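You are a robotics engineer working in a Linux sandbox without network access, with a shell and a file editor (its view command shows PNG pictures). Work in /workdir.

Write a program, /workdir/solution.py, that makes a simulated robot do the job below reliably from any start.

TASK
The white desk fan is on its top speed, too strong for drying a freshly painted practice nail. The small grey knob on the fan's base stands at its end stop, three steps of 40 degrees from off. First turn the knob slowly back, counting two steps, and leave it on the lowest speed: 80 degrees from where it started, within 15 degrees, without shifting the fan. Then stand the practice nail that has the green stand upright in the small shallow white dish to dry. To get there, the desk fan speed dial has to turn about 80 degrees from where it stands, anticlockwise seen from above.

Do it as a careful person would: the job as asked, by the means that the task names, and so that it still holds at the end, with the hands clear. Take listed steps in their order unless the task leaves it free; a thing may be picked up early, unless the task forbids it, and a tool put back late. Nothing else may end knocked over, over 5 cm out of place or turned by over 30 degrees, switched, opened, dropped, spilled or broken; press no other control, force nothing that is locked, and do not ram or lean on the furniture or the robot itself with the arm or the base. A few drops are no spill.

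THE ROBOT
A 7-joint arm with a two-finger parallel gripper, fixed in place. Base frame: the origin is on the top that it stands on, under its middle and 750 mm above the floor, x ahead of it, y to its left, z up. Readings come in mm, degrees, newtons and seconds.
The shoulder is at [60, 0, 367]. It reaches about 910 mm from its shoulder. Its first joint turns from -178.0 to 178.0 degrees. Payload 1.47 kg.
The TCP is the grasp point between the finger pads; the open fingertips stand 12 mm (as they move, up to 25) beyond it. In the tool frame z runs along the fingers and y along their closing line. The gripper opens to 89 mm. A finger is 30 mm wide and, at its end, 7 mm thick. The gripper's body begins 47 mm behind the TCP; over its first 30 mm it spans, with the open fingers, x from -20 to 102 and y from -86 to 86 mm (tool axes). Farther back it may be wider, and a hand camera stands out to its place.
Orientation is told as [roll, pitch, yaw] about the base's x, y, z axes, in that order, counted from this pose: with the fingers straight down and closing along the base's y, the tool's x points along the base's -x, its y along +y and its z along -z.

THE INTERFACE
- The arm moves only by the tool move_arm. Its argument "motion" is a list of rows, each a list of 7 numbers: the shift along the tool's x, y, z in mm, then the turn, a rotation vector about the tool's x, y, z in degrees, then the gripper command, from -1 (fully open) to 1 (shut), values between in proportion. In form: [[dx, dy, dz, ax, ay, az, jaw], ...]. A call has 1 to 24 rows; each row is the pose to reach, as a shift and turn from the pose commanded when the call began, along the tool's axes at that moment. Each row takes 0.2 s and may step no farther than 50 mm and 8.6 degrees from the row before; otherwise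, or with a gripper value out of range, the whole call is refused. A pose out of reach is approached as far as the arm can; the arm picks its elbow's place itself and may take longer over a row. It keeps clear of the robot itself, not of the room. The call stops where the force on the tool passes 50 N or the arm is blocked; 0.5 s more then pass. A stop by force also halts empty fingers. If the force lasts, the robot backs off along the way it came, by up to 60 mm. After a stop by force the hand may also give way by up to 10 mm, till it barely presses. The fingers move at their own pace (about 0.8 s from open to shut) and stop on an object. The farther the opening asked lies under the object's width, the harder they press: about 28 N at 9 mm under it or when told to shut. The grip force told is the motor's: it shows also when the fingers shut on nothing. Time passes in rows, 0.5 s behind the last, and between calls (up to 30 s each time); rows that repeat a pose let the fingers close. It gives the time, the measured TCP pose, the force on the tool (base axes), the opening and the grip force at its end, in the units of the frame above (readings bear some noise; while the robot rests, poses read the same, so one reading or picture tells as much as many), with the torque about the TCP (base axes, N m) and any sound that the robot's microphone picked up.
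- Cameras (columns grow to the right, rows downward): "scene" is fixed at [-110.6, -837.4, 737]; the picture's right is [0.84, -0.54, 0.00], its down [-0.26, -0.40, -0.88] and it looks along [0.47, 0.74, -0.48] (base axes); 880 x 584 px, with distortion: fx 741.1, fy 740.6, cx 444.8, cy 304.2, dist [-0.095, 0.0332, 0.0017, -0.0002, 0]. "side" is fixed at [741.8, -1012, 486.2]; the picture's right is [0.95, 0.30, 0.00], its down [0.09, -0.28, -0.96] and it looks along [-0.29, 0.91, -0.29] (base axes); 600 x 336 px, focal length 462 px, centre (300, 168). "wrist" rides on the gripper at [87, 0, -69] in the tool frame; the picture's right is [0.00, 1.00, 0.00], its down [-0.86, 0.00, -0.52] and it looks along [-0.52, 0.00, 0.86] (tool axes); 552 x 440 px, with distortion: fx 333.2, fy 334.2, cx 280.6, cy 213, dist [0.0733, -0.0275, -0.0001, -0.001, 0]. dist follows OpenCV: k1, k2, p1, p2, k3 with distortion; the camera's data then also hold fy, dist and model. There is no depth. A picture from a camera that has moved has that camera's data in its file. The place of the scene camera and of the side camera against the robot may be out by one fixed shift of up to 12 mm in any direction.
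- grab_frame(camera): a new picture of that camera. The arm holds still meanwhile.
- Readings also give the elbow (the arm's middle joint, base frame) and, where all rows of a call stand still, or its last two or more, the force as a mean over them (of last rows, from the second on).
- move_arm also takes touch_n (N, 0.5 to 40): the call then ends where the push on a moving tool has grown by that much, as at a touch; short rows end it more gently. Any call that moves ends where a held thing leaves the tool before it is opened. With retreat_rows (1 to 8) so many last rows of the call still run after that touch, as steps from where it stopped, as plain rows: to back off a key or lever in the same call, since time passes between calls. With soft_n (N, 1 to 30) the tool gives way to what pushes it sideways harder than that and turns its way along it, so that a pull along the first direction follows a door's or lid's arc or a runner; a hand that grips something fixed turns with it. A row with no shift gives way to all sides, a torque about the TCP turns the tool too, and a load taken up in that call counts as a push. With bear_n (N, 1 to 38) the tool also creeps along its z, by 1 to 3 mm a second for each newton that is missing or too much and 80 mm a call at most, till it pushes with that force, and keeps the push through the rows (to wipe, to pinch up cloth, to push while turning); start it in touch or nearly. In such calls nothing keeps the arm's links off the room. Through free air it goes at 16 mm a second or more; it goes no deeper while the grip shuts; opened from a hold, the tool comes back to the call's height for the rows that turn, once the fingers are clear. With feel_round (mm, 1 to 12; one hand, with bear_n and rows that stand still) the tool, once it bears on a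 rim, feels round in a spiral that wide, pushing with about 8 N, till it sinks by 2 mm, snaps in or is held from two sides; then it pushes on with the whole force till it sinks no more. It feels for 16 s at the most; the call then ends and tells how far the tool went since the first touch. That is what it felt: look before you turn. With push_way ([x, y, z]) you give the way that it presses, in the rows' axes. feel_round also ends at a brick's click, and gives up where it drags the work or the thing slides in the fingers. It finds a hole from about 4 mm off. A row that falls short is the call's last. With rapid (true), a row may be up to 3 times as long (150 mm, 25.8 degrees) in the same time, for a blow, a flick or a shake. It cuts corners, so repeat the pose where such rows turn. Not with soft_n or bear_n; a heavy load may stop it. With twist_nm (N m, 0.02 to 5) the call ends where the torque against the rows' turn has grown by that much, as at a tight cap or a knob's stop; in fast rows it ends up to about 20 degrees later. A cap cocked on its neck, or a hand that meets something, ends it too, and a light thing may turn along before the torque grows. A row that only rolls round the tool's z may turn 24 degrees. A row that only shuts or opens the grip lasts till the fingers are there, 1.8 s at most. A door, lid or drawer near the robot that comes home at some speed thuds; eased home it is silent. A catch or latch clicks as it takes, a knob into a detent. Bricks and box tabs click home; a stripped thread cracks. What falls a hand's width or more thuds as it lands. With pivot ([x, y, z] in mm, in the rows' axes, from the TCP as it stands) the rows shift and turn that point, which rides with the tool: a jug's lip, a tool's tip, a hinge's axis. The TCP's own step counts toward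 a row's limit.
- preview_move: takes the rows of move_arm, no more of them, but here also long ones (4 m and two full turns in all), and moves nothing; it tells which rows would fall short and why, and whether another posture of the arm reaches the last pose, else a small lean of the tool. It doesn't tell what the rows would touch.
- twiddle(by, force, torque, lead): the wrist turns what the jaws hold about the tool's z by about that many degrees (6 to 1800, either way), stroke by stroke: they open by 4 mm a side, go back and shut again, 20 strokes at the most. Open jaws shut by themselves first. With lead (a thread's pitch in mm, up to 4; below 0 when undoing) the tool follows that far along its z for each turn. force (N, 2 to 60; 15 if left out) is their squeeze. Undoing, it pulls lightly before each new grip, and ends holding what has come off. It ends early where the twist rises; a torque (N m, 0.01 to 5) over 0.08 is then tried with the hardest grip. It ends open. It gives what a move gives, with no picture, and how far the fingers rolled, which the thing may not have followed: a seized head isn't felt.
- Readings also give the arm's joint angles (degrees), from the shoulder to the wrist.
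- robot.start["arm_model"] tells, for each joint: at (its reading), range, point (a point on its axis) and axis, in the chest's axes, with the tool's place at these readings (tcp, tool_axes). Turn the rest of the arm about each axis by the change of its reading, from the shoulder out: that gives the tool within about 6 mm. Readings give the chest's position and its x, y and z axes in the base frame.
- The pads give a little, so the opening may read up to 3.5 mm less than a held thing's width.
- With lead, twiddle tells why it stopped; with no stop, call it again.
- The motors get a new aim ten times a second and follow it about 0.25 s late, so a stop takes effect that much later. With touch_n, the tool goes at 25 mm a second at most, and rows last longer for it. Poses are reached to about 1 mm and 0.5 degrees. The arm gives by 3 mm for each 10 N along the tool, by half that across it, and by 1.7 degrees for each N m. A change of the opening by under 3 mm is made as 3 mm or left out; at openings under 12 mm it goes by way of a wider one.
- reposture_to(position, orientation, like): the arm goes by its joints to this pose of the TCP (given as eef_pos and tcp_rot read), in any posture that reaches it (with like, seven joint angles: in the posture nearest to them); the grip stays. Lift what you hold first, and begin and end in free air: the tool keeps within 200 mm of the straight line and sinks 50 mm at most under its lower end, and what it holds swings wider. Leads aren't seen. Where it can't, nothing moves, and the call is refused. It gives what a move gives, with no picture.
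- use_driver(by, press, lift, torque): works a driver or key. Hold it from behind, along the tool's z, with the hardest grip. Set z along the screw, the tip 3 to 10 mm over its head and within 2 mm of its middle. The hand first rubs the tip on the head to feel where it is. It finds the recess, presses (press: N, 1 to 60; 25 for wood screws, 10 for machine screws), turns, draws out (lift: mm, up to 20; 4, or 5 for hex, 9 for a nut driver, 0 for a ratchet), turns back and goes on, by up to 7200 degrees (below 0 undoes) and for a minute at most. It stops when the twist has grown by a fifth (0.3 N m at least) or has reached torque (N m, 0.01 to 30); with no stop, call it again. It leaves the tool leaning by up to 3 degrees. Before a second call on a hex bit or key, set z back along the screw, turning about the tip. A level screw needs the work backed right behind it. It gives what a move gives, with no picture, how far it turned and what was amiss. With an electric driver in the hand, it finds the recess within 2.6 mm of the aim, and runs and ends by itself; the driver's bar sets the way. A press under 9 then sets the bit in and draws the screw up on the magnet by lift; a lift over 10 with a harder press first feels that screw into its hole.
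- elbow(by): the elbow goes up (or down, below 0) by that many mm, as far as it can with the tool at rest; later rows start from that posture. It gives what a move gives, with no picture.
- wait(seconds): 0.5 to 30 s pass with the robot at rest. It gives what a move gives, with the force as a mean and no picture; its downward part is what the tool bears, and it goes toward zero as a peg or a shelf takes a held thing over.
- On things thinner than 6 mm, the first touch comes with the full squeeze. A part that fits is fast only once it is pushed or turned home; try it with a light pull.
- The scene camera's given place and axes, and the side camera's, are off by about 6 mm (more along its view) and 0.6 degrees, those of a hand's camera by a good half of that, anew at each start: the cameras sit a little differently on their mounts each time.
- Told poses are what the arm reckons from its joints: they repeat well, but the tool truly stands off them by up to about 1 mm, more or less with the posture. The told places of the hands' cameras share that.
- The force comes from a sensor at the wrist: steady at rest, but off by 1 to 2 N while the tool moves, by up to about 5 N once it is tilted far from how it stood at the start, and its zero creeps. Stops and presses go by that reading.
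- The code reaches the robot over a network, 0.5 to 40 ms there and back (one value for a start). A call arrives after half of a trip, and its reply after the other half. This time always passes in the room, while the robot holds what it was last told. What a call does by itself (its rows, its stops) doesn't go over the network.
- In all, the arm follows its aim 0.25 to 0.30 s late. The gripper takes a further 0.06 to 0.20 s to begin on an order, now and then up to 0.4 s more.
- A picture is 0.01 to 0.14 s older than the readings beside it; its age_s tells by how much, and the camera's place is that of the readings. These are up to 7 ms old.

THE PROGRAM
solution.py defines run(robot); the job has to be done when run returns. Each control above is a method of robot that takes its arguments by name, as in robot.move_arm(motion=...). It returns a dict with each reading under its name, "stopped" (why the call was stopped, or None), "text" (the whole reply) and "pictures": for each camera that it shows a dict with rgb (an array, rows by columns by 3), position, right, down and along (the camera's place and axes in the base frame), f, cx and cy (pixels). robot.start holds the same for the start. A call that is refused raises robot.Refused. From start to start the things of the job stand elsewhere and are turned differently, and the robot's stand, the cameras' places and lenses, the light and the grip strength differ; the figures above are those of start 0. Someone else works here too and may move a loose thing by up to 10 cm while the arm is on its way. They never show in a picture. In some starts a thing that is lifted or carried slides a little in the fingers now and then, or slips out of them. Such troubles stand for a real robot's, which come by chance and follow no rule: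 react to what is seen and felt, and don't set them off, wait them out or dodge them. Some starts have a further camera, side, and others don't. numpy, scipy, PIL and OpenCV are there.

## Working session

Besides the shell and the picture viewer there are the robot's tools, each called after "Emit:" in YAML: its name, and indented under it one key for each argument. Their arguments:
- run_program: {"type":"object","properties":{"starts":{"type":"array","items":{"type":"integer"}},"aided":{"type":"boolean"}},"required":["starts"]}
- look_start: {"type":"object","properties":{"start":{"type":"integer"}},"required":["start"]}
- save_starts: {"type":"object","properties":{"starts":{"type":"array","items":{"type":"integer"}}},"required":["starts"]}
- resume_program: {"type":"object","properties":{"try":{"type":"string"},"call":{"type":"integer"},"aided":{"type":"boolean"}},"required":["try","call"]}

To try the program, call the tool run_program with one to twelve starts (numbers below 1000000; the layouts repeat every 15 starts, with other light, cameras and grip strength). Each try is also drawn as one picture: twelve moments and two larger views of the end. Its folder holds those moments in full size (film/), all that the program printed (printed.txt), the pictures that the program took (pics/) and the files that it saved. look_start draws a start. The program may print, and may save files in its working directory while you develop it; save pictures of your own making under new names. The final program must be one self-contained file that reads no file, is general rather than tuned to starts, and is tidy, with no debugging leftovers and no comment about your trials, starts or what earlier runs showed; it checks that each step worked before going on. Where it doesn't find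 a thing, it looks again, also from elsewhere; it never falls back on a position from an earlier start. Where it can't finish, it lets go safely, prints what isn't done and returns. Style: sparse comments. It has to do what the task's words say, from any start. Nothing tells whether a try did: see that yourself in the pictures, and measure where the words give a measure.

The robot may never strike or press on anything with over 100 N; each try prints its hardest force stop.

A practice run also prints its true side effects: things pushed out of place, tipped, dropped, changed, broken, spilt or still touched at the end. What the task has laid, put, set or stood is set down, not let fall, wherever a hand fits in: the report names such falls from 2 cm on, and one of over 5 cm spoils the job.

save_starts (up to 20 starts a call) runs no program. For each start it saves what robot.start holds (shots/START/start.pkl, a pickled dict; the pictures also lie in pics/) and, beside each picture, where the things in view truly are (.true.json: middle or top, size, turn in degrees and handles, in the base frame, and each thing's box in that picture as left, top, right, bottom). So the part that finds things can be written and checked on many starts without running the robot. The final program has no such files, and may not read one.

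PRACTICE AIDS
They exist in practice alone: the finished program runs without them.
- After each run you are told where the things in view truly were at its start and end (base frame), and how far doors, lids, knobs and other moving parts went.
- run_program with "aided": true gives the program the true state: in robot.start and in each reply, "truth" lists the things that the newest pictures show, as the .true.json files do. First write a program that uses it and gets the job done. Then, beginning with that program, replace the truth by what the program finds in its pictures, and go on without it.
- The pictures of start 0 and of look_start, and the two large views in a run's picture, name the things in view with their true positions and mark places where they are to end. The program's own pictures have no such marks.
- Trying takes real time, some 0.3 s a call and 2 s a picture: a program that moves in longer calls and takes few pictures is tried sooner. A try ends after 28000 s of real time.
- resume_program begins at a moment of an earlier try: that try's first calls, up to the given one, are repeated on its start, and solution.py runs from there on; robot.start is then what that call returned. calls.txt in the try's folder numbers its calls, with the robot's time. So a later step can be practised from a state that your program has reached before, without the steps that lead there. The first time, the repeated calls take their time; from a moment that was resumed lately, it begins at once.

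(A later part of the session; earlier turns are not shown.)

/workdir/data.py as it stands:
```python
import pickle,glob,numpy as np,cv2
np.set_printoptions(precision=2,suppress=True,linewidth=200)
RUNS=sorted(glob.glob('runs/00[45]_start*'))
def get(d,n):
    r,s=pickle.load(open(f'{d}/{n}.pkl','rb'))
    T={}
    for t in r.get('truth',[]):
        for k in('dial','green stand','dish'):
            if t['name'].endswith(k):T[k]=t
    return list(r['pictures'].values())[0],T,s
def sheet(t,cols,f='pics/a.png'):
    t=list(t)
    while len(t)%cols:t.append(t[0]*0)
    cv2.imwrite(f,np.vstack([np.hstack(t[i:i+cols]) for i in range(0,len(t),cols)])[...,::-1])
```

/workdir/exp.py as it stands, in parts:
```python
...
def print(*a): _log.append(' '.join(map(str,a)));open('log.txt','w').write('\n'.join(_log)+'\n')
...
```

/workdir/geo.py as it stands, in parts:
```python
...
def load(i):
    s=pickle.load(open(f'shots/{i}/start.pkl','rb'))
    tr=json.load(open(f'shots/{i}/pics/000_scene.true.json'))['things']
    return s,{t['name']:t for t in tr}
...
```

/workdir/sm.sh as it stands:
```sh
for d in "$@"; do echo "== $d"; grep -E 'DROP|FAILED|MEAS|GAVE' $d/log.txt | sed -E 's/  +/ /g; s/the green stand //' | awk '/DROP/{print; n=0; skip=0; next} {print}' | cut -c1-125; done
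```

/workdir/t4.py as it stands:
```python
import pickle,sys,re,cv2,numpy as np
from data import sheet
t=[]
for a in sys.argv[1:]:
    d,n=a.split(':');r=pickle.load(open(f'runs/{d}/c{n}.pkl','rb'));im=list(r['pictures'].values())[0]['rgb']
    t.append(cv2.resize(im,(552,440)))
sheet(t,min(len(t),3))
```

Emit:
run_program:
  starts: [0,2,7,9]
  aided: true

```text
start 0: the program ran to its end; ended at 548 s after 409 calls; force stops 0; side effects: none; picture: runs/010_start0/film.png
truly, at the start (base frame, mm): desk fan speed dial middle [635.0, 303.0, 48.0], turned to 120.0 degrees (shut 0.0, open 120.0); practice nail on a green stand middle [376.0, 122.0, 16.0], turned -36.0 degrees; trinket dish middle [443.0, -28.0, 12.0], turned 47.0 degrees
truly, at the end (base frame, mm): desk fan speed dial middle [635.0, 303.0, 48.0], turned to 120.0 degrees (shut 0.0, open 120.0); practice nail on a green stand middle [442.0, -28.0, 24.0], turned -6.0 degrees; trinket dish middle [444.0, -28.0, 12.0], turned 48.0 degrees; practice nail on a black stand middle [275.0, 182.0, 16.0], turned 90.0 degrees; blue gel pot lid middle [349.0, 265.0, 19.0], turned 14.0 degrees; practice nail on a white stand middle [220.0, 182.0, 16.0], turned 90.0 degrees; blue gel pot middle [349.0, 265.0, 11.0], turned 14.0 degrees; pink gel pot lid middle [287.0, 273.0, 19.0], turned 2.0 degrees; pink gel pot middle [287.0, 273.0, 11.0], turned 2.0 degrees; kettle switch middle [417.0, 338.0, 38.0], turned to 0.0 degrees (shut 0.0, open 14.0); red gel pot lid middle [225.0, 265.0, 19.0], turned -10.0 degrees; red gel pot middle [225.0, 265.0, 11.0], turned -10.0 degrees; desk fan vanes middle [651.0, 324.0, 266.0], turned to 2329563.5 degrees (shut 0.0, open 180.0); manicure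 case middle [112.0, 206.0, 5.0], turned 93.0 degrees; desk fan middle [671.0, 361.0, 201.0], turned -30.0 degrees
truly, parts that move: desk fan speed dial turns from 0 (shut) to 120 (open) degrees: 120 at the start, 120 to 120 on the way, 120 at the end; desk fan vanes turns from 0 (shut) to 180 (open) degrees: 35277.1 at the start, 35277.1 to 2.32956e+06 on the way, 2.32956e+06 at the end; kettle switch turns from 0 (shut) to 14 (open) degrees: 0 at the start, 0 to 0 on the way, 0 at the end; kettle lid turns from 0 (shut) to 82 (open) degrees: -0 at the start, -0 to -0 on the way, -0 at the end; blue case clasp button slides from 0 (shut) to 2 (open) mm: -0 at the start, -0 to -0 on the way, -0 at the end; blue set large clipper elastic slides from 0 (shut) to 6 (open) mm: 2.4 at the start, 2.4 to 2.4 on the way, 2.4 at the end; blue set large nail clipper jaw turns from 0 (shut) to 2 (open) degrees: -0 at the start, -0 to -0 on the way, -0 at the end; blue set large nail clipper lever turns from 0 (shut) to 174 (open) degrees: -0 at the start, -0 to -0 on the way, -0 at the end

start 2: the program ran to its end; ended at 116 s after 84 calls; force stops 0; side effects: practice nail on a green stand was let fall 2 cm into its place; picture: runs/010_start2/film.png
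truly, at the start (base frame, mm): desk fan speed dial middle [685.0, 303.0, 48.0], turned to 120.0 degrees (shut 0.0, open 120.0); practice nail on a green stand middle [452.0, 185.0, 16.0], turned -139.0 degrees; trinket dish middle [706.0, -74.0, 12.0], turned 3.0 degrees; practice nail on a black stand middle [325.0, 182.0, 16.0], turned 90.0 degrees; practice nail on a white stand middle [270.0, 182.0, 16.0], turned 90.0 degrees; blue gel pot lid middle [399.0, 265.0, 19.0], turned 14.0 degrees; pink gel pot lid middle [337.0, 273.0, 19.0], turned 2.0 degrees; kettle lid middle [415.0, 436.0, 215.0], turned to -0.0 degrees (shut 0.0, open 82.0); red gel pot lid middle [275.0, 265.0, 19.0], turned -10.0 degrees; blue gel pot middle [399.0, 265.0, 11.0], turned 14.0 degrees; pink gel pot middle [337.0, 273.0, 11.0], turned 2.0 degrees; red gel pot middle [275.0, 265.0, 11.0], turned -10.0 degrees; blue case clasp button middle [194.0, 208.0, 8.0], slid to -0.0 (shut 0.0, open 2.0); kettle switch middle [467.0, 338.0, 38.0], turned to 0.0 degrees (shut 0.0, open 14.0); blue set large clipper elastic middle [176.0, 192.0, 6.0], slid to 2.4 (shut 0.0, open 6.0); blue set large nail clipper lever middle [176.0, 197.0, 7.0], turned to -0.0 degrees (shut 0.0, open 174.0)
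truly, at the end (base frame, mm): desk fan speed dial middle [685.0, 303.0, 48.0], turned to 120.0 degrees (shut 0.0, open 120.0); practice nail on a green stand middle [758.0, -38.0, 16.0], turned -41.0 degrees; trinket dish middle [706.0, -74.0, 12.0], turned 3.0 degrees; practice nail on a black stand middle [325.0, 182.0, 16.0], turned 90.0 degrees
truly, parts that move: desk fan speed dial turns from 0 (shut) to 120 (open) degrees: 120 at the start, 120 to 120 on the way, 120 at the end; kettle lid turns from 0 (shut) to 82 (open) degrees: -0 at the start, -0 to -0 on the way, -0 at the end; blue case clasp button slides from 0 (shut) to 2 (open) mm: -0 at the start, -0 to -0 on the way, -0 at the end; kettle switch turns from 0 (shut) to 14 (open) degrees: 0 at the start, 0 to 0 on the way, 0 at the end; blue set large clipper elastic slides from 0 (shut) to 6 (open) mm: 2.4 at the start, 2.4 to 2.4 on the way, 2.4 at the end; blue set large nail clipper lever turns from 0 (shut) to 174 (open) degrees: -0 at the start, -0 to -0 on the way, -0 at the end; desk fan vanes turns from 0 (shut) to 180 (open) degrees: 39324.6 at the start, 39324.6 to 497478 on the way, 497478 at the end

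start 7: the program ran to its end; ended at 359 s after 267 calls; force stops 0; side effects: green tip tipped; picture: runs/010_start7/film.png
truly, at the start (base frame, mm): desk fan speed dial middle [685.0, 303.0, 48.0], turned to 120.0 degrees (shut 0.0, open 120.0); practice nail on a green stand middle [370.0, 105.0, 16.0], turned 125.0 degrees; trinket dish middle [301.0, -23.0, 12.0], turned -99.0 degrees
truly, at the end (base frame, mm): desk fan speed dial middle [685.0, 303.0, 48.0], turned to 120.0 degrees (shut 0.0, open 120.0); practice nail on a green stand middle [304.0, -36.0, 19.0], turned -78.0 degrees; trinket dish middle [301.0, -24.0, 12.0], turned -100.0 degrees; practice nail on a black stand middle [325.0, 182.0, 16.0], turned 90.0 degrees; practice nail on a white stand middle [270.0, 182.0, 16.0], turned 90.0 degrees; blue set large clipper elastic middle [176.0, 192.0, 6.0], slid to 2.4 (shut 0.0, open 6.0); large nail clipper middle [176.0, 190.0, 4.0], turned 93.0 degrees; blue set large nail clipper jaw middle [176.0, 196.0, 6.0], turned to -0.0 degrees (shut 0.0, open 2.0); blue set large nail clipper lever middle [176.0, 197.0, 7.0], turned to -0.0 degrees (shut 0.0, open 174.0); blue case clasp button middle [194.0, 208.0, 8.0], slid to -0.0 (shut 0.0, open 2.0); blue set spare elastic middle [162.0, 192.0, 3.0], slid to -0.0 (shut 0.0, open 6.0); blue set small clipper elastic middle [149.0, 191.0, 6.0], slid to 2.4 (shut 0.0, open 6.0); manicure case middle [162.0, 206.0, 5.0], turned 93.0 degrees; nail file middle [115.0, 193.0, 7.0], turned 93.0 degrees; red gel pot lid middle [275.0, 265.0, 19.0], turned -10.0 degrees; red gel pot middle [275.0, 265.0, 11.0], turned -10.0 degrees
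truly, parts that move: desk fan speed dial turns from 0 (shut) to 120 (open) degrees: 120 at the start, 120 to 120 on the way, 120 at the end; desk fan vanes turns from 0 (shut) to 180 (open) degrees: 36331.1 at the start, 36331.1 to 1.4038e+06 on the way, 1.4038e+06 at the end; kettle switch turns from 0 (shut) to 14 (open) degrees: 0 at the start, 0 to 0 on the way, 0 at the end; kettle lid turns from 0 (shut) to 82 (open) degrees: -0 at the start, -0 to -0 on the way, -0 at the end; blue case clasp button slides from 0 (shut) to 2 (open) mm: -0 at the start, -0 to -0 on the way, -0 at the end; blue set large clipper elastic slides from 0 (shut) to 6 (open) mm: 2.4 at the start, 2.4 to 2.4 on the way, 2.4 at the end; blue set large nail clipper jaw turns from 0 (shut) to 2 (open) degrees: -0 at the start, -0 to -0 on the way, -0 at the end; blue set large nail clipper lever turns from 0 (shut) to 174 (open) degrees: -0 at the start, -0 to -0 on the way, -0 at the end
Looking for the nail again: the arm was out of reach
Looking for the nail again: the arm was out of reach
Looking for the nail again: the arm was out of reach
Looking for the nail again: the arm was out of reach
Looking for the nail again: the arm was out of reach
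Looking for the nail again: the arm was out of reach
Looking for the nail again: the arm was out of reach
Looking for the nail again: the arm was out of reach
Looking for the nail again: the arm was out of reach
Looking for the nail again: the arm was out of reach

start 9: the program ran to its end; ended at 395 s after 298 calls; force stops 0; side effects: practice nail on a green stand was let fall 2 cm into its place; picture: runs/010_start9/film.png
truly, at the start (base frame, mm): desk fan speed dial middle [685.0, 303.0, 48.0], turned to 120.0 degrees (shut 0.0, open 120.0); practice nail on a green stand middle [405.0, 82.0, 16.0], turned -41.0 degrees; trinket dish middle [619.0, 77.0, 12.0], turned 55.0 degrees
truly, at the end (base frame, mm): desk fan speed dial middle [685.0, 303.0, 48.0], turned to 120.0 degrees (shut 0.0, open 120.0); practice nail on a green stand middle [552.0, 68.0, 16.0], turned -129.0 degrees; trinket dish middle [619.0, 77.0, 12.0], turned 55.0 degrees; blue gel pot lid middle [399.0, 265.0, 19.0], turned 14.0 degrees; blue gel pot middle [399.0, 265.0, 11.0], turned 14.0 degrees; practice nail on a black stand middle [325.0, 182.0, 16.0], turned 90.0 degrees; kettle switch middle [467.0, 338.0, 38.0], turned to 0.0 degrees (shut 0.0, open 14.0); desk fan vanes middle [701.0, 324.0, 266.0], turned to 1686794.7 degrees (shut 0.0, open 180.0); pink gel pot lid middle [337.0, 273.0, 19.0], turned 2.0 degrees; pink gel pot middle [337.0, 273.0, 11.0], turned 2.0 degrees; practice nail on a white stand middle [270.0, 182.0, 16.0], turned 90.0 degrees; desk fan middle [721.0, 361.0, 201.0], turned -30.0 degrees; red gel pot lid middle [275.0, 265.0, 19.0], turned -10.0 degrees; red gel pot middle [275.0, 265.0, 11.0], turned -10.0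 degrees; kettle middle [443.0, 435.0, 114.0], turned 0.0 degrees; kettle lid middle [415.0, 436.0, 215.0], turned to -0.0 degrees (shut 0.0, open 82.0)
truly, parts that move: desk fan speed dial turns from 0 (shut) to 120 (open) degrees: 120 at the start, 120 to 120 on the way, 120 at the end; desk fan vanes turns from 0 (shut) to 180 (open) degrees: 35951.7 at the start, 35951.7 to 1.68679e+06 on the way, 1.68679e+06 at the end; kettle switch turns from 0 (shut) to 14 (open) degrees: 0 at the start, 0 to 0 on the way, 0 at the end; kettle lid turns from 0 (shut) to 82 (open) degrees: -0 at the start, -0 to -0 on the way, -0 at the end; blue case clasp button slides from 0 (shut) to 2 (open) mm: -0 at the start, -0 to -0 on the way, -0 at the end; blue set large clipper elastic slides from 0 (shut) to 6 (open) mm: 2.4 at the start, 2.4 to 2.4 on the way, 2.4 at the end; blue set large nail clipper jaw turns from 0 (shut) to 2 (open) degrees: -0 at the start, -0 to -0 on the way, -0 at the end; blue set large nail clipper lever turns from 0 (shut) to 174 (open) degrees: -0 at the start, -0 to -0 on the way, -0 at the end
Looking for the nail again: the green stand is no longer where it was
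Looking for the nail again: the green stand is no longer where it was
Looking for the nail again: the green stand is no longer where it was
Looking for the nail again: the green stand is no longer where it was
Looking for the nail again: the green stand is no longer where it was
Looking for the nail again: the green stand is no longer where it was
Looking for the nail again: the green stand is no longer where it was
Looking for the nail again: the green stand is no longer where it was
Looking for the nail again: the green stand is no longer where it was
Looking for the nail again: the green stand is no longer where it was
```

```bash
cd /workdir && bash sm.sh runs/010_* | uniq | cut -c1-110; tail -25 runs/010_start2/log.txt | cut -c1-170
```

```text
== runs/010_start0
 MEAS 21 [377.1 121.2 83.7 1.8 2.2] err [ 1.1 -0.3 -0.7] tilt 0 r 165 dish [443.0, -28.0, 12.0]
pick FAILED is no longer where it was
 MEAS 41 [433.2 141.9 50.9 2.1 1.1] err [ 0.4 -0.9 -0.4] tilt 0 r 172 dish [443.0, -28.0, 12.0]
DROP 39 4
 MEAS 69 [479.2 -24. 177.1 18.1 33.9] err [-0.3 0.3 0.4] tilt 34 r 36 dish [443.0, -28.0, 12.0]
 MEAS 97 [447.8 -24.3 97.6 11.7 4.6] err [ 0.6 -0.2 1.2] tilt 0 r 6 dish [444.0, -28.0, 12.0]
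 MEAS 104 [448. -24.4 85.4 12. 5.7] err [ 1.1 -0.1 1.4] tilt 0 r 6 dish [444.0, -28.0, 12.0]
DROP 41 151
 MEAS 131 [442.2 -36.6 -13.1 24.3 110.8] err [ 1.5 -2.4 0.5] tilt 111 r 7 dish [444.0, -28.0, 12.0]
 MEAS 160 [443.7 -28.7 86.3 11.3 4.5] err [ 0.8 -0.6 0.8] tilt 0 r 1 dish [444.0, -28.0, 12.0]
 MEAS 167 [443.9 -28.5 97. 11.4 5.1] err [ 0.7 -0.4 0.8] tilt 0 r 1 dish [444.0, -28.0, 12.0]
DROP 43 8
 MEAS 194 [435.5 -33.3 125.9 22.2 111.6] err [ 0.2 -0.1 -1.8] tilt 111 r 10 dish [444.0, -28.0, 12.0]
 MEAS 224 [444.5 -30.8 97.1 11.2 4.8] err [ 0.4 -0.7 0.6] tilt 0 r 1 dish [443.0, -28.0, 12.0]
 MEAS 231 [444.6 -30.8 95.9 11.3 5.1] err [ 0.5 -0.6 0.7] tilt 0 r 2 dish [443.0, -28.0, 12.0]
DROP 55 79
 MEAS 258 [455.2 23.8 173.2 26.4 2.4] err [-0.3 -1.1 -0.1] tilt 0 r 55 dish [443.0, -28.0, 12.0]
 MEAS 282 [443.4 -29.1 84.2 10.9 5.4] err [0.6 0.1 0.4] tilt 0 r 1 dish [443.0, -28.0, 12.0]
 MEAS 289 [443.4 -29.6 97.6 11.6 5.8] err [ 0.2 -0.2 1. ] tilt 0 r 1 dish [443.0, -28.0, 12.0]
DROP 34 20
 MEAS 316 [ 453.7 -23.8 -159.6 23.8 98.5] err [ 0.2 -1.5 -0.2] tilt 98 r 11 dish [443.0, -28.0, 12.0]
 MEAS 346 [445. -23.7 122.5 11.5 5.8] err [ 0.3 -0.6 0.9] tilt 0 r 6 dish [444.0, -28.0, 12.0]
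 MEAS 353 [445. -23.8 96.8 11.6 6.5] err [ 0.8 -0.3 1. ] tilt 0 r 6 dish [444.0, -28.0, 12.0]
DROP 41 174
 MEAS 380 [447.1 -39.8 -1.8 23.6 110. ] err [ 0.8 -2.2 -0. ] tilt 111 r 11 dish [444.0, -28.0, 12.0]
 MEAS 409 [442.5 -29.7 86.7 11.6 4.9] err [ 0.5 -0.6 1.1] tilt 0 r 2 dish [444.0, -28.0, 12.0]
== runs/010_start2
 MEAS 22 [452.3 184.7 145.9 2.5 2.7] err [-0.2 0. -0. ] tilt 0 r 364 dish [706.0, -74.0, 12.0]
DROP 40 136
 MEAS 50 [692.8 -70.5 96.6 12. 8.1] err [0.5 1.4 1.4] tilt 0 r 14 dish [706.0, -74.0, 12.0]
 MEAS 57 [692.7 -70.4 95.5 11.4 8.2] err [0.5 1.6 0.7] tilt 0 r 14 dish [706.0, -74.0, 12.0]
DROP 59 29
search_desk FAILED was not found
measure_stand FAILED was not found
GAVE UP was not found
== runs/010_start7
 MEAS 21 [369.9 102.8 165.2 3.8 2.1] err [-0.6 -2. 1.2] tilt 0 r 146 dish [301.0, -23.0, 12.0]
pick FAILED is no longer where it was
 MEAS 45 [431.4 89.1 96.5 3.3 2.8] err [-0.7 -1.2 0.8] tilt 0 r 173 dish [301.0, -23.0, 12.0]
DROP 46 88
 MEAS 73 [285.7 -22.4 -84.4 25.2 115.2] err [-0.1 -2.5 0.5] tilt 111 r 15 dish [301.0, -23.0, 12.0]
 MEAS 103 [300.1 -28.2 96.1 12.1 6.2] err [-0.1 -0.7 1.5] tilt 0 r 3 dish [301.0, -24.0, 12.0]
 MEAS 110 [300. -28.5 113.5 12.6 7.8] err [-0.7 -0.9 2. ] tilt 0 r 3 dish [301.0, -24.0, 12.0]
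DROP 49 22
 MEAS 137 [ 315.2 -35.7 -168.7 23.5 111.5] err [-1.2 -2.1 -0.5] tilt 111 r 18 dish [301.0, -24.0, 12.0]
pick FAILED the arm was out of reach
 MEAS 149 [ 315.2 -35.7 -168.9 23.2 111.4] err [-1.2 -2.1 -0.7] tilt 111 r 18 dish [301.0, -24.0, 12.0]
pick FAILED the arm was out of reach
 MEAS 165 [ 315.1 -35.5 -168.9 23.1 111.5] err [-1.2 -2. -0.9] tilt 111 r 18 dish [301.0, -24.0, 12.0]
pick FAILED the arm was out of reach
 MEAS 177 [ 315.2 -35.5 -168.9 22.6 111.3] err [-1.1 -1.9 -1.3] tilt 111 r 18 dish [301.0, -24.0, 12.0]
pick FAILED the arm was out of reach
 MEAS 193 [ 315.3 -36. -168.7 23.8 111.3] err [-1. -2.5 -0.1] tilt 111 r 18 dish [301.0, -24.0, 12.0]
pick FAILED the arm was out of reach
 MEAS 205 [ 315.2 -35.5 -168.8 22.8 111.1] err [-1.1 -1.9 -1. ] tilt 111 r 18 dish [301.0, -24.0, 12.0]
pick FAILED the arm was out of reach
 MEAS 221 [ 315.3 -35.8 -169. 23.1 111.2] err [-1.1 -2.2 -0.8] tilt 111 r 18 dish [301.0, -24.0, 12.0]
pick FAILED the arm was out of reach
 MEAS 233 [ 315.2 -35.6 -169. 23.2 111.5] err [-1.1 -2. -0.8] tilt 111 r 18 dish [301.0, -24.0, 12.0]
pick FAILED the arm was out of reach
 MEAS 249 [ 315.2 -35.5 -168.9 23.4 111.3] err [-1.1 -1.9 -0.5] tilt 111 r 18 dish [301.0, -24.0, 12.0]
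pick FAILED the arm was out of reach
 MEAS 261 [ 315.3 -35.7 -168.9 23.2 111.2] err [-1.1 -2.1 -0.7] tilt 111 r 18 dish [301.0, -24.0, 12.0]
pick FAILED the arm was out of reach
GAVE UP the nail could not be stood in the dish
== runs/010_start9
 MEAS 21 [403.4 80.8 83.4 2.9 1.8] err [-1.6 -0.8 0.4] tilt 0 r 214 dish [619.0, 77.0, 12.0]
DROP 38 22
 MEAS 49 [ 444.3 79.9 -127.2 3.1 0.9] err [-1.8 -1.3 0.6] tilt 0 r 173 dish [619.0, 77.0, 12.0]
 MEAS 74 [614.9 75.8 103. 11.5 7.3] err [-1.4 0.4 0.9] tilt 0 r 2 dish [619.0, 77.0, 12.0]
 MEAS 81 [614.6 75.5 105. 11.4 6.5] err [-1.8 -0. 0.9] tilt 0 r 2 dish [619.0, 77.0, 12.0]
DROP 59 175
 MEAS 108 [550.1 67. 162.8 2.8 3.6] err [-2.7 -0.8 0.3] tilt 0 r 67 dish [619.0, 77.0, 12.0]
pick FAILED is no longer where it was
 MEAS 128 [550.1 67.3 162.7 3. 4.3] err [-2.9 -0.4 0.4] tilt 0 r 67 dish [619.0, 77.0, 12.0]
pick FAILED is no longer where it was
 MEAS 148 [549.9 67.3 168.5 2. 4. ] err [-3. -0.6 -0.5] tilt 0 r 67 dish [619.0, 77.0, 12.0]
pick FAILED is no longer where it was
 MEAS 168 [550. 67.2 86.4 2.8 0.3] err [-2. -0.7 0.3] tilt 0 r 67 dish [619.0, 77.0, 12.0]
pick FAILED is no longer where it was
 MEAS 188 [ 550. 67.1 -113.8 3.1 0.3] err [-2.1 -1. 0.6] tilt 0 r 67 dish [619.0, 77.0, 12.0]
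pick FAILED is no longer where it was
 MEAS 208 [550.1 67. 162.6 2.9 3.1] err [-2.6 -0.7 0.4] tilt 0 r 67 dish [619.0, 77.0, 12.0]
pick FAILED is no longer where it was
 MEAS 228 [550.1 67.8 153.2 1.5 3.2] err [-2.6 0.2 -1. ] tilt 0 r 67 dish [619.0, 77.0, 12.0]
pick FAILED is no longer where it was
 MEAS 248 [550. 67.5 168. 2.1 4.1] err [-2.9 -0.3 -0.4] tilt 0 r 67 dish [619.0, 77.0, 12.0]
pick FAILED is no longer where it was
 MEAS 268 [550.2 66.9 162.3 3.2 2.1] err [-2.3 -1. 0.7] tilt 0 r 67 dish [619.0, 77.0, 12.0]
pick FAILED is no longer where it was
 MEAS 288 [549.9 67.5 168.4 2. 3.2] err [-2.8 -0.3 -0.6] tilt 0 r 67 dish [619.0, 77.0, 12.0]
pick FAILED is no longer where it was
GAVE UP the nail could not be stood in the dish
 [  1.6 -12.4  17.8]
 [ -0.5 -12.3  17.9]
 [ -2.6 -11.9  18. ]]
  #67 move 5 93.1 [692.0, -66.7, 83.0] [  0   0 163] F [-0.1, 0.3, -0.4] w 20.9 [  9  53 -20  83  22  48  -2]  
  #68 move 6 94.8 [757.4, -46.2, 83.3] [  0   0 163] F [-0.3, 0.2, -0.3] w 20.9 [  6  68 -19  54  20  61   5]  
  #69 move 1 96.0 [757.4, -46.2, 83.2] [  0   0 163] F [-0.29, 0.19, -0.38] w 43.5 [  6  68 -19  54  20  61   5]  
  #70 wait 0 97.0 [757.4, -46.2, 83.2] [  0   0 163] F [-0.33, 0.17, -0.39] w 43.5 [  6  68 -19  54  20  61   5]  
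  #71 move 1 97.7 [757.4, -46.2, 83.2] [  0   0 163] F [-0.36, 0.16, -0.4] w 43.5 [  6  68 -19  54  20  61   5]  
  #72 move 8 99.8 [757.5, -45.9, 142.6] [  0   0 163] F [-0.2, 0.3, -0.3] w 43.5 [  6  62 -20  55  19  66   5]  
  #73 move 1 101.1 [757.6, -45.9, 142.6] [  0   0 163] F [-0.26, 0.2, -0.39] w 88.8 [  6  62 -20  55  19  66   5]  
DROP 59 29
  #74 move 13 104.3 [469.6, -40.5, 339.6] [  0   0 162] F [-0.2, 0.3, -0.5] w 88.8 [ 24 -13 -28 127  -7  65  18]  
  #75 repo 0 106.5 [470.1, -40.3, 340.1] [ 0  0 90] F [-0.3, 0.2, -0.3] w 88.8 [ 41 -16 -42 127 -12  66  94]  
  #76 move 2 107.4 [470.0, -40.1, 340.2] [ 0  0 90] F [-0.24, 0.14, -0.35] w 88.8 [ 41 -16 -42 127 -12  66  94]  
  #77 pic wrist
  #78 move 7 109.5 [390.0, 100.1, 319.9] [ 0  0 90] F [-0.4, 0.2, -0.2] w 88.8 [ 44 -26 -25 141 -12  64 117]  
  #79 pic wrist
  #80 move 9 112.0 [589.5, -20.1, 320.2] [ 0  0 90] F [-0.4, 0.2, -0.2] w 88.8 [ 36  16 -43 103  12  66  80]  
  #81 pic wrist
  #82 move 10 114.6 [359.5, -120.1, 340.2] [ 0  0 75] F [-0.1, 0.2, -0.4] w 88.8 [ 23 -38 -37 141 -23  72 104]  
  #83 pic wrist
search_desk FAILED the green stand was not found
measure_stand FAILED the green stand was not found
  #84 move 1 115.5 [359.9, -120.0, 340.2] [ 0  0 75] F [-0.24, 0.24, -0.41] w 88.8 [ 23 -38 -37 141 -23  72 104]  
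GAVE UP the green stand was not found
```

```bash
cd /workdir && python3 t4.py 010_start2:77 010_start2:79 010_start2:81 010_start2:83 010_start9:112 010_start9:113 2>&1 | tail -1; grep -n -E '#1(0[89]|1[0-9]) ' runs/010_start9/log.txt | cut -c1-120; python3 - <<'E'
import pickle
s=pickle.load(open('/workdir/shots/0/start.pkl','rb'));print(s['arm_model'])
E
```

```text
FileNotFoundError: [Errno 2] No such file or directory: 'runs/010_start9/c112.pkl'
415:  #108 pic wrist
418:  #109 move 1 142.1 [540.3, 75.8, 154.7] [ 0  0 90] F [0.06, -0.12, -0.2] w 46.4 [ 46  23 -37 124  22  39  84]  
419:  #110 move 14 145.4 [540.4, 76.6, 155.2] [   0    0 -180] F [0.1, -0.1, -0.2] w 46.4 [ 29  20 -20 124  11  38   1] 
420:  #111 move 2 146.3 [550.4, 67.1, 154.6] [  0   0 180] F [-0.1, 0.0, 0.1] w 46.4 [ 28  21 -20 122  11  38   0]  
421:  #112 move 4 149.8 [550.1, 67.3, 85.9] [  0   0 180] F [-0.1, 0.0, -0.1] w 46.4 [ 26  31 -18 122  18  30  -5]  
422:  #113 pic wrist
424:  #114 move 1 150.6 [550.1, 67.4, 86.0] [  0   0 180] F [-0.12, 0.01, -0.09] w 46.4 [ 26  30 -18 122  18  30  -5]  
425:  #115 move 8 152.7 [549.9, 67.3, 145.9] [  0   0 180] F [0.2, -0.1, -0.2] w 46.4 [ 29  22 -21 123  13  37  -1]  
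426:  #116 move 1 154.0 [549.9, 67.3, 145.8] [  0   0 180] F [0.14, -0.13, -0.15] w 88.4 [ 29  22 -21 123  13  37  -1]  
427:  #117 move 2 154.9 [549.6, 67.6, 154.7] [  0   0 180] F [-0.1, -0.1, -0.2] w 88.4 [ 29  21 -21 123  12  38  -1]  
428:  #118 move 9 157.2 [469.6, -40.5, 339.9] [  0   0 168] F [0.2, 0.0, -0.4] w 88.4 [ 24 -13 -28 127  -7  65  12]  
429:  #119 repo 0 159.5 [470.0, -39.4, 339.8] [ 0  0 90] F [0.4, -0.1, -0.2] w 88.4 [ 40 -16 -42 127 -12  65  94]  
{'at': [-36.2, -3.68, 8.27, 122.71, 0.61, 60.87, 151.86], 'range': [[-175.0, 175.0], [-116.0, 118.0], [-175.0, 175.0], [-3.0, 181.0], [-175.0, 175.0], [-95.0, 178.0], [-175.0, 175.0]], 'point': [[60.0, 0.0, 0.0], [60.0, 0.0, 0.0], [44.8, 11.1, 292.4], [91.1, -13.4, 295.8], [388.4, -172.1, 197.1], [388.4, -172.1, 197.1], [455.4, -208.2, 100.2]], 'axis': [[0.0, 0.0, 1.0], [0.5906, 0.8069, 0.0], [-0.0518, 0.0379, 0.9979], [0.4686, 0.8834, -0.0092], [0.77, -0.4136, -0.4858], [0.4732, 0.881, 0.0], [0.001, -0.0005, -1.0]], 'slides': [False, False, False, False, False, False, False], 'tcp': [455.6, -208.2, -49.6], 'tool_axes': [[-1.0, 0.0018, -0.001], [0.0018, 1.0, -0.0005], [0.001, -0.0005, -1.0]]}
```

```bash
cd /workdir && python3 t4.py 010_start2:77 010_start2:79 010_start2:81 010_start2:83 010_start9:113 010_start9:107 2>&1 | tail -1
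```

```text
(no output)
```

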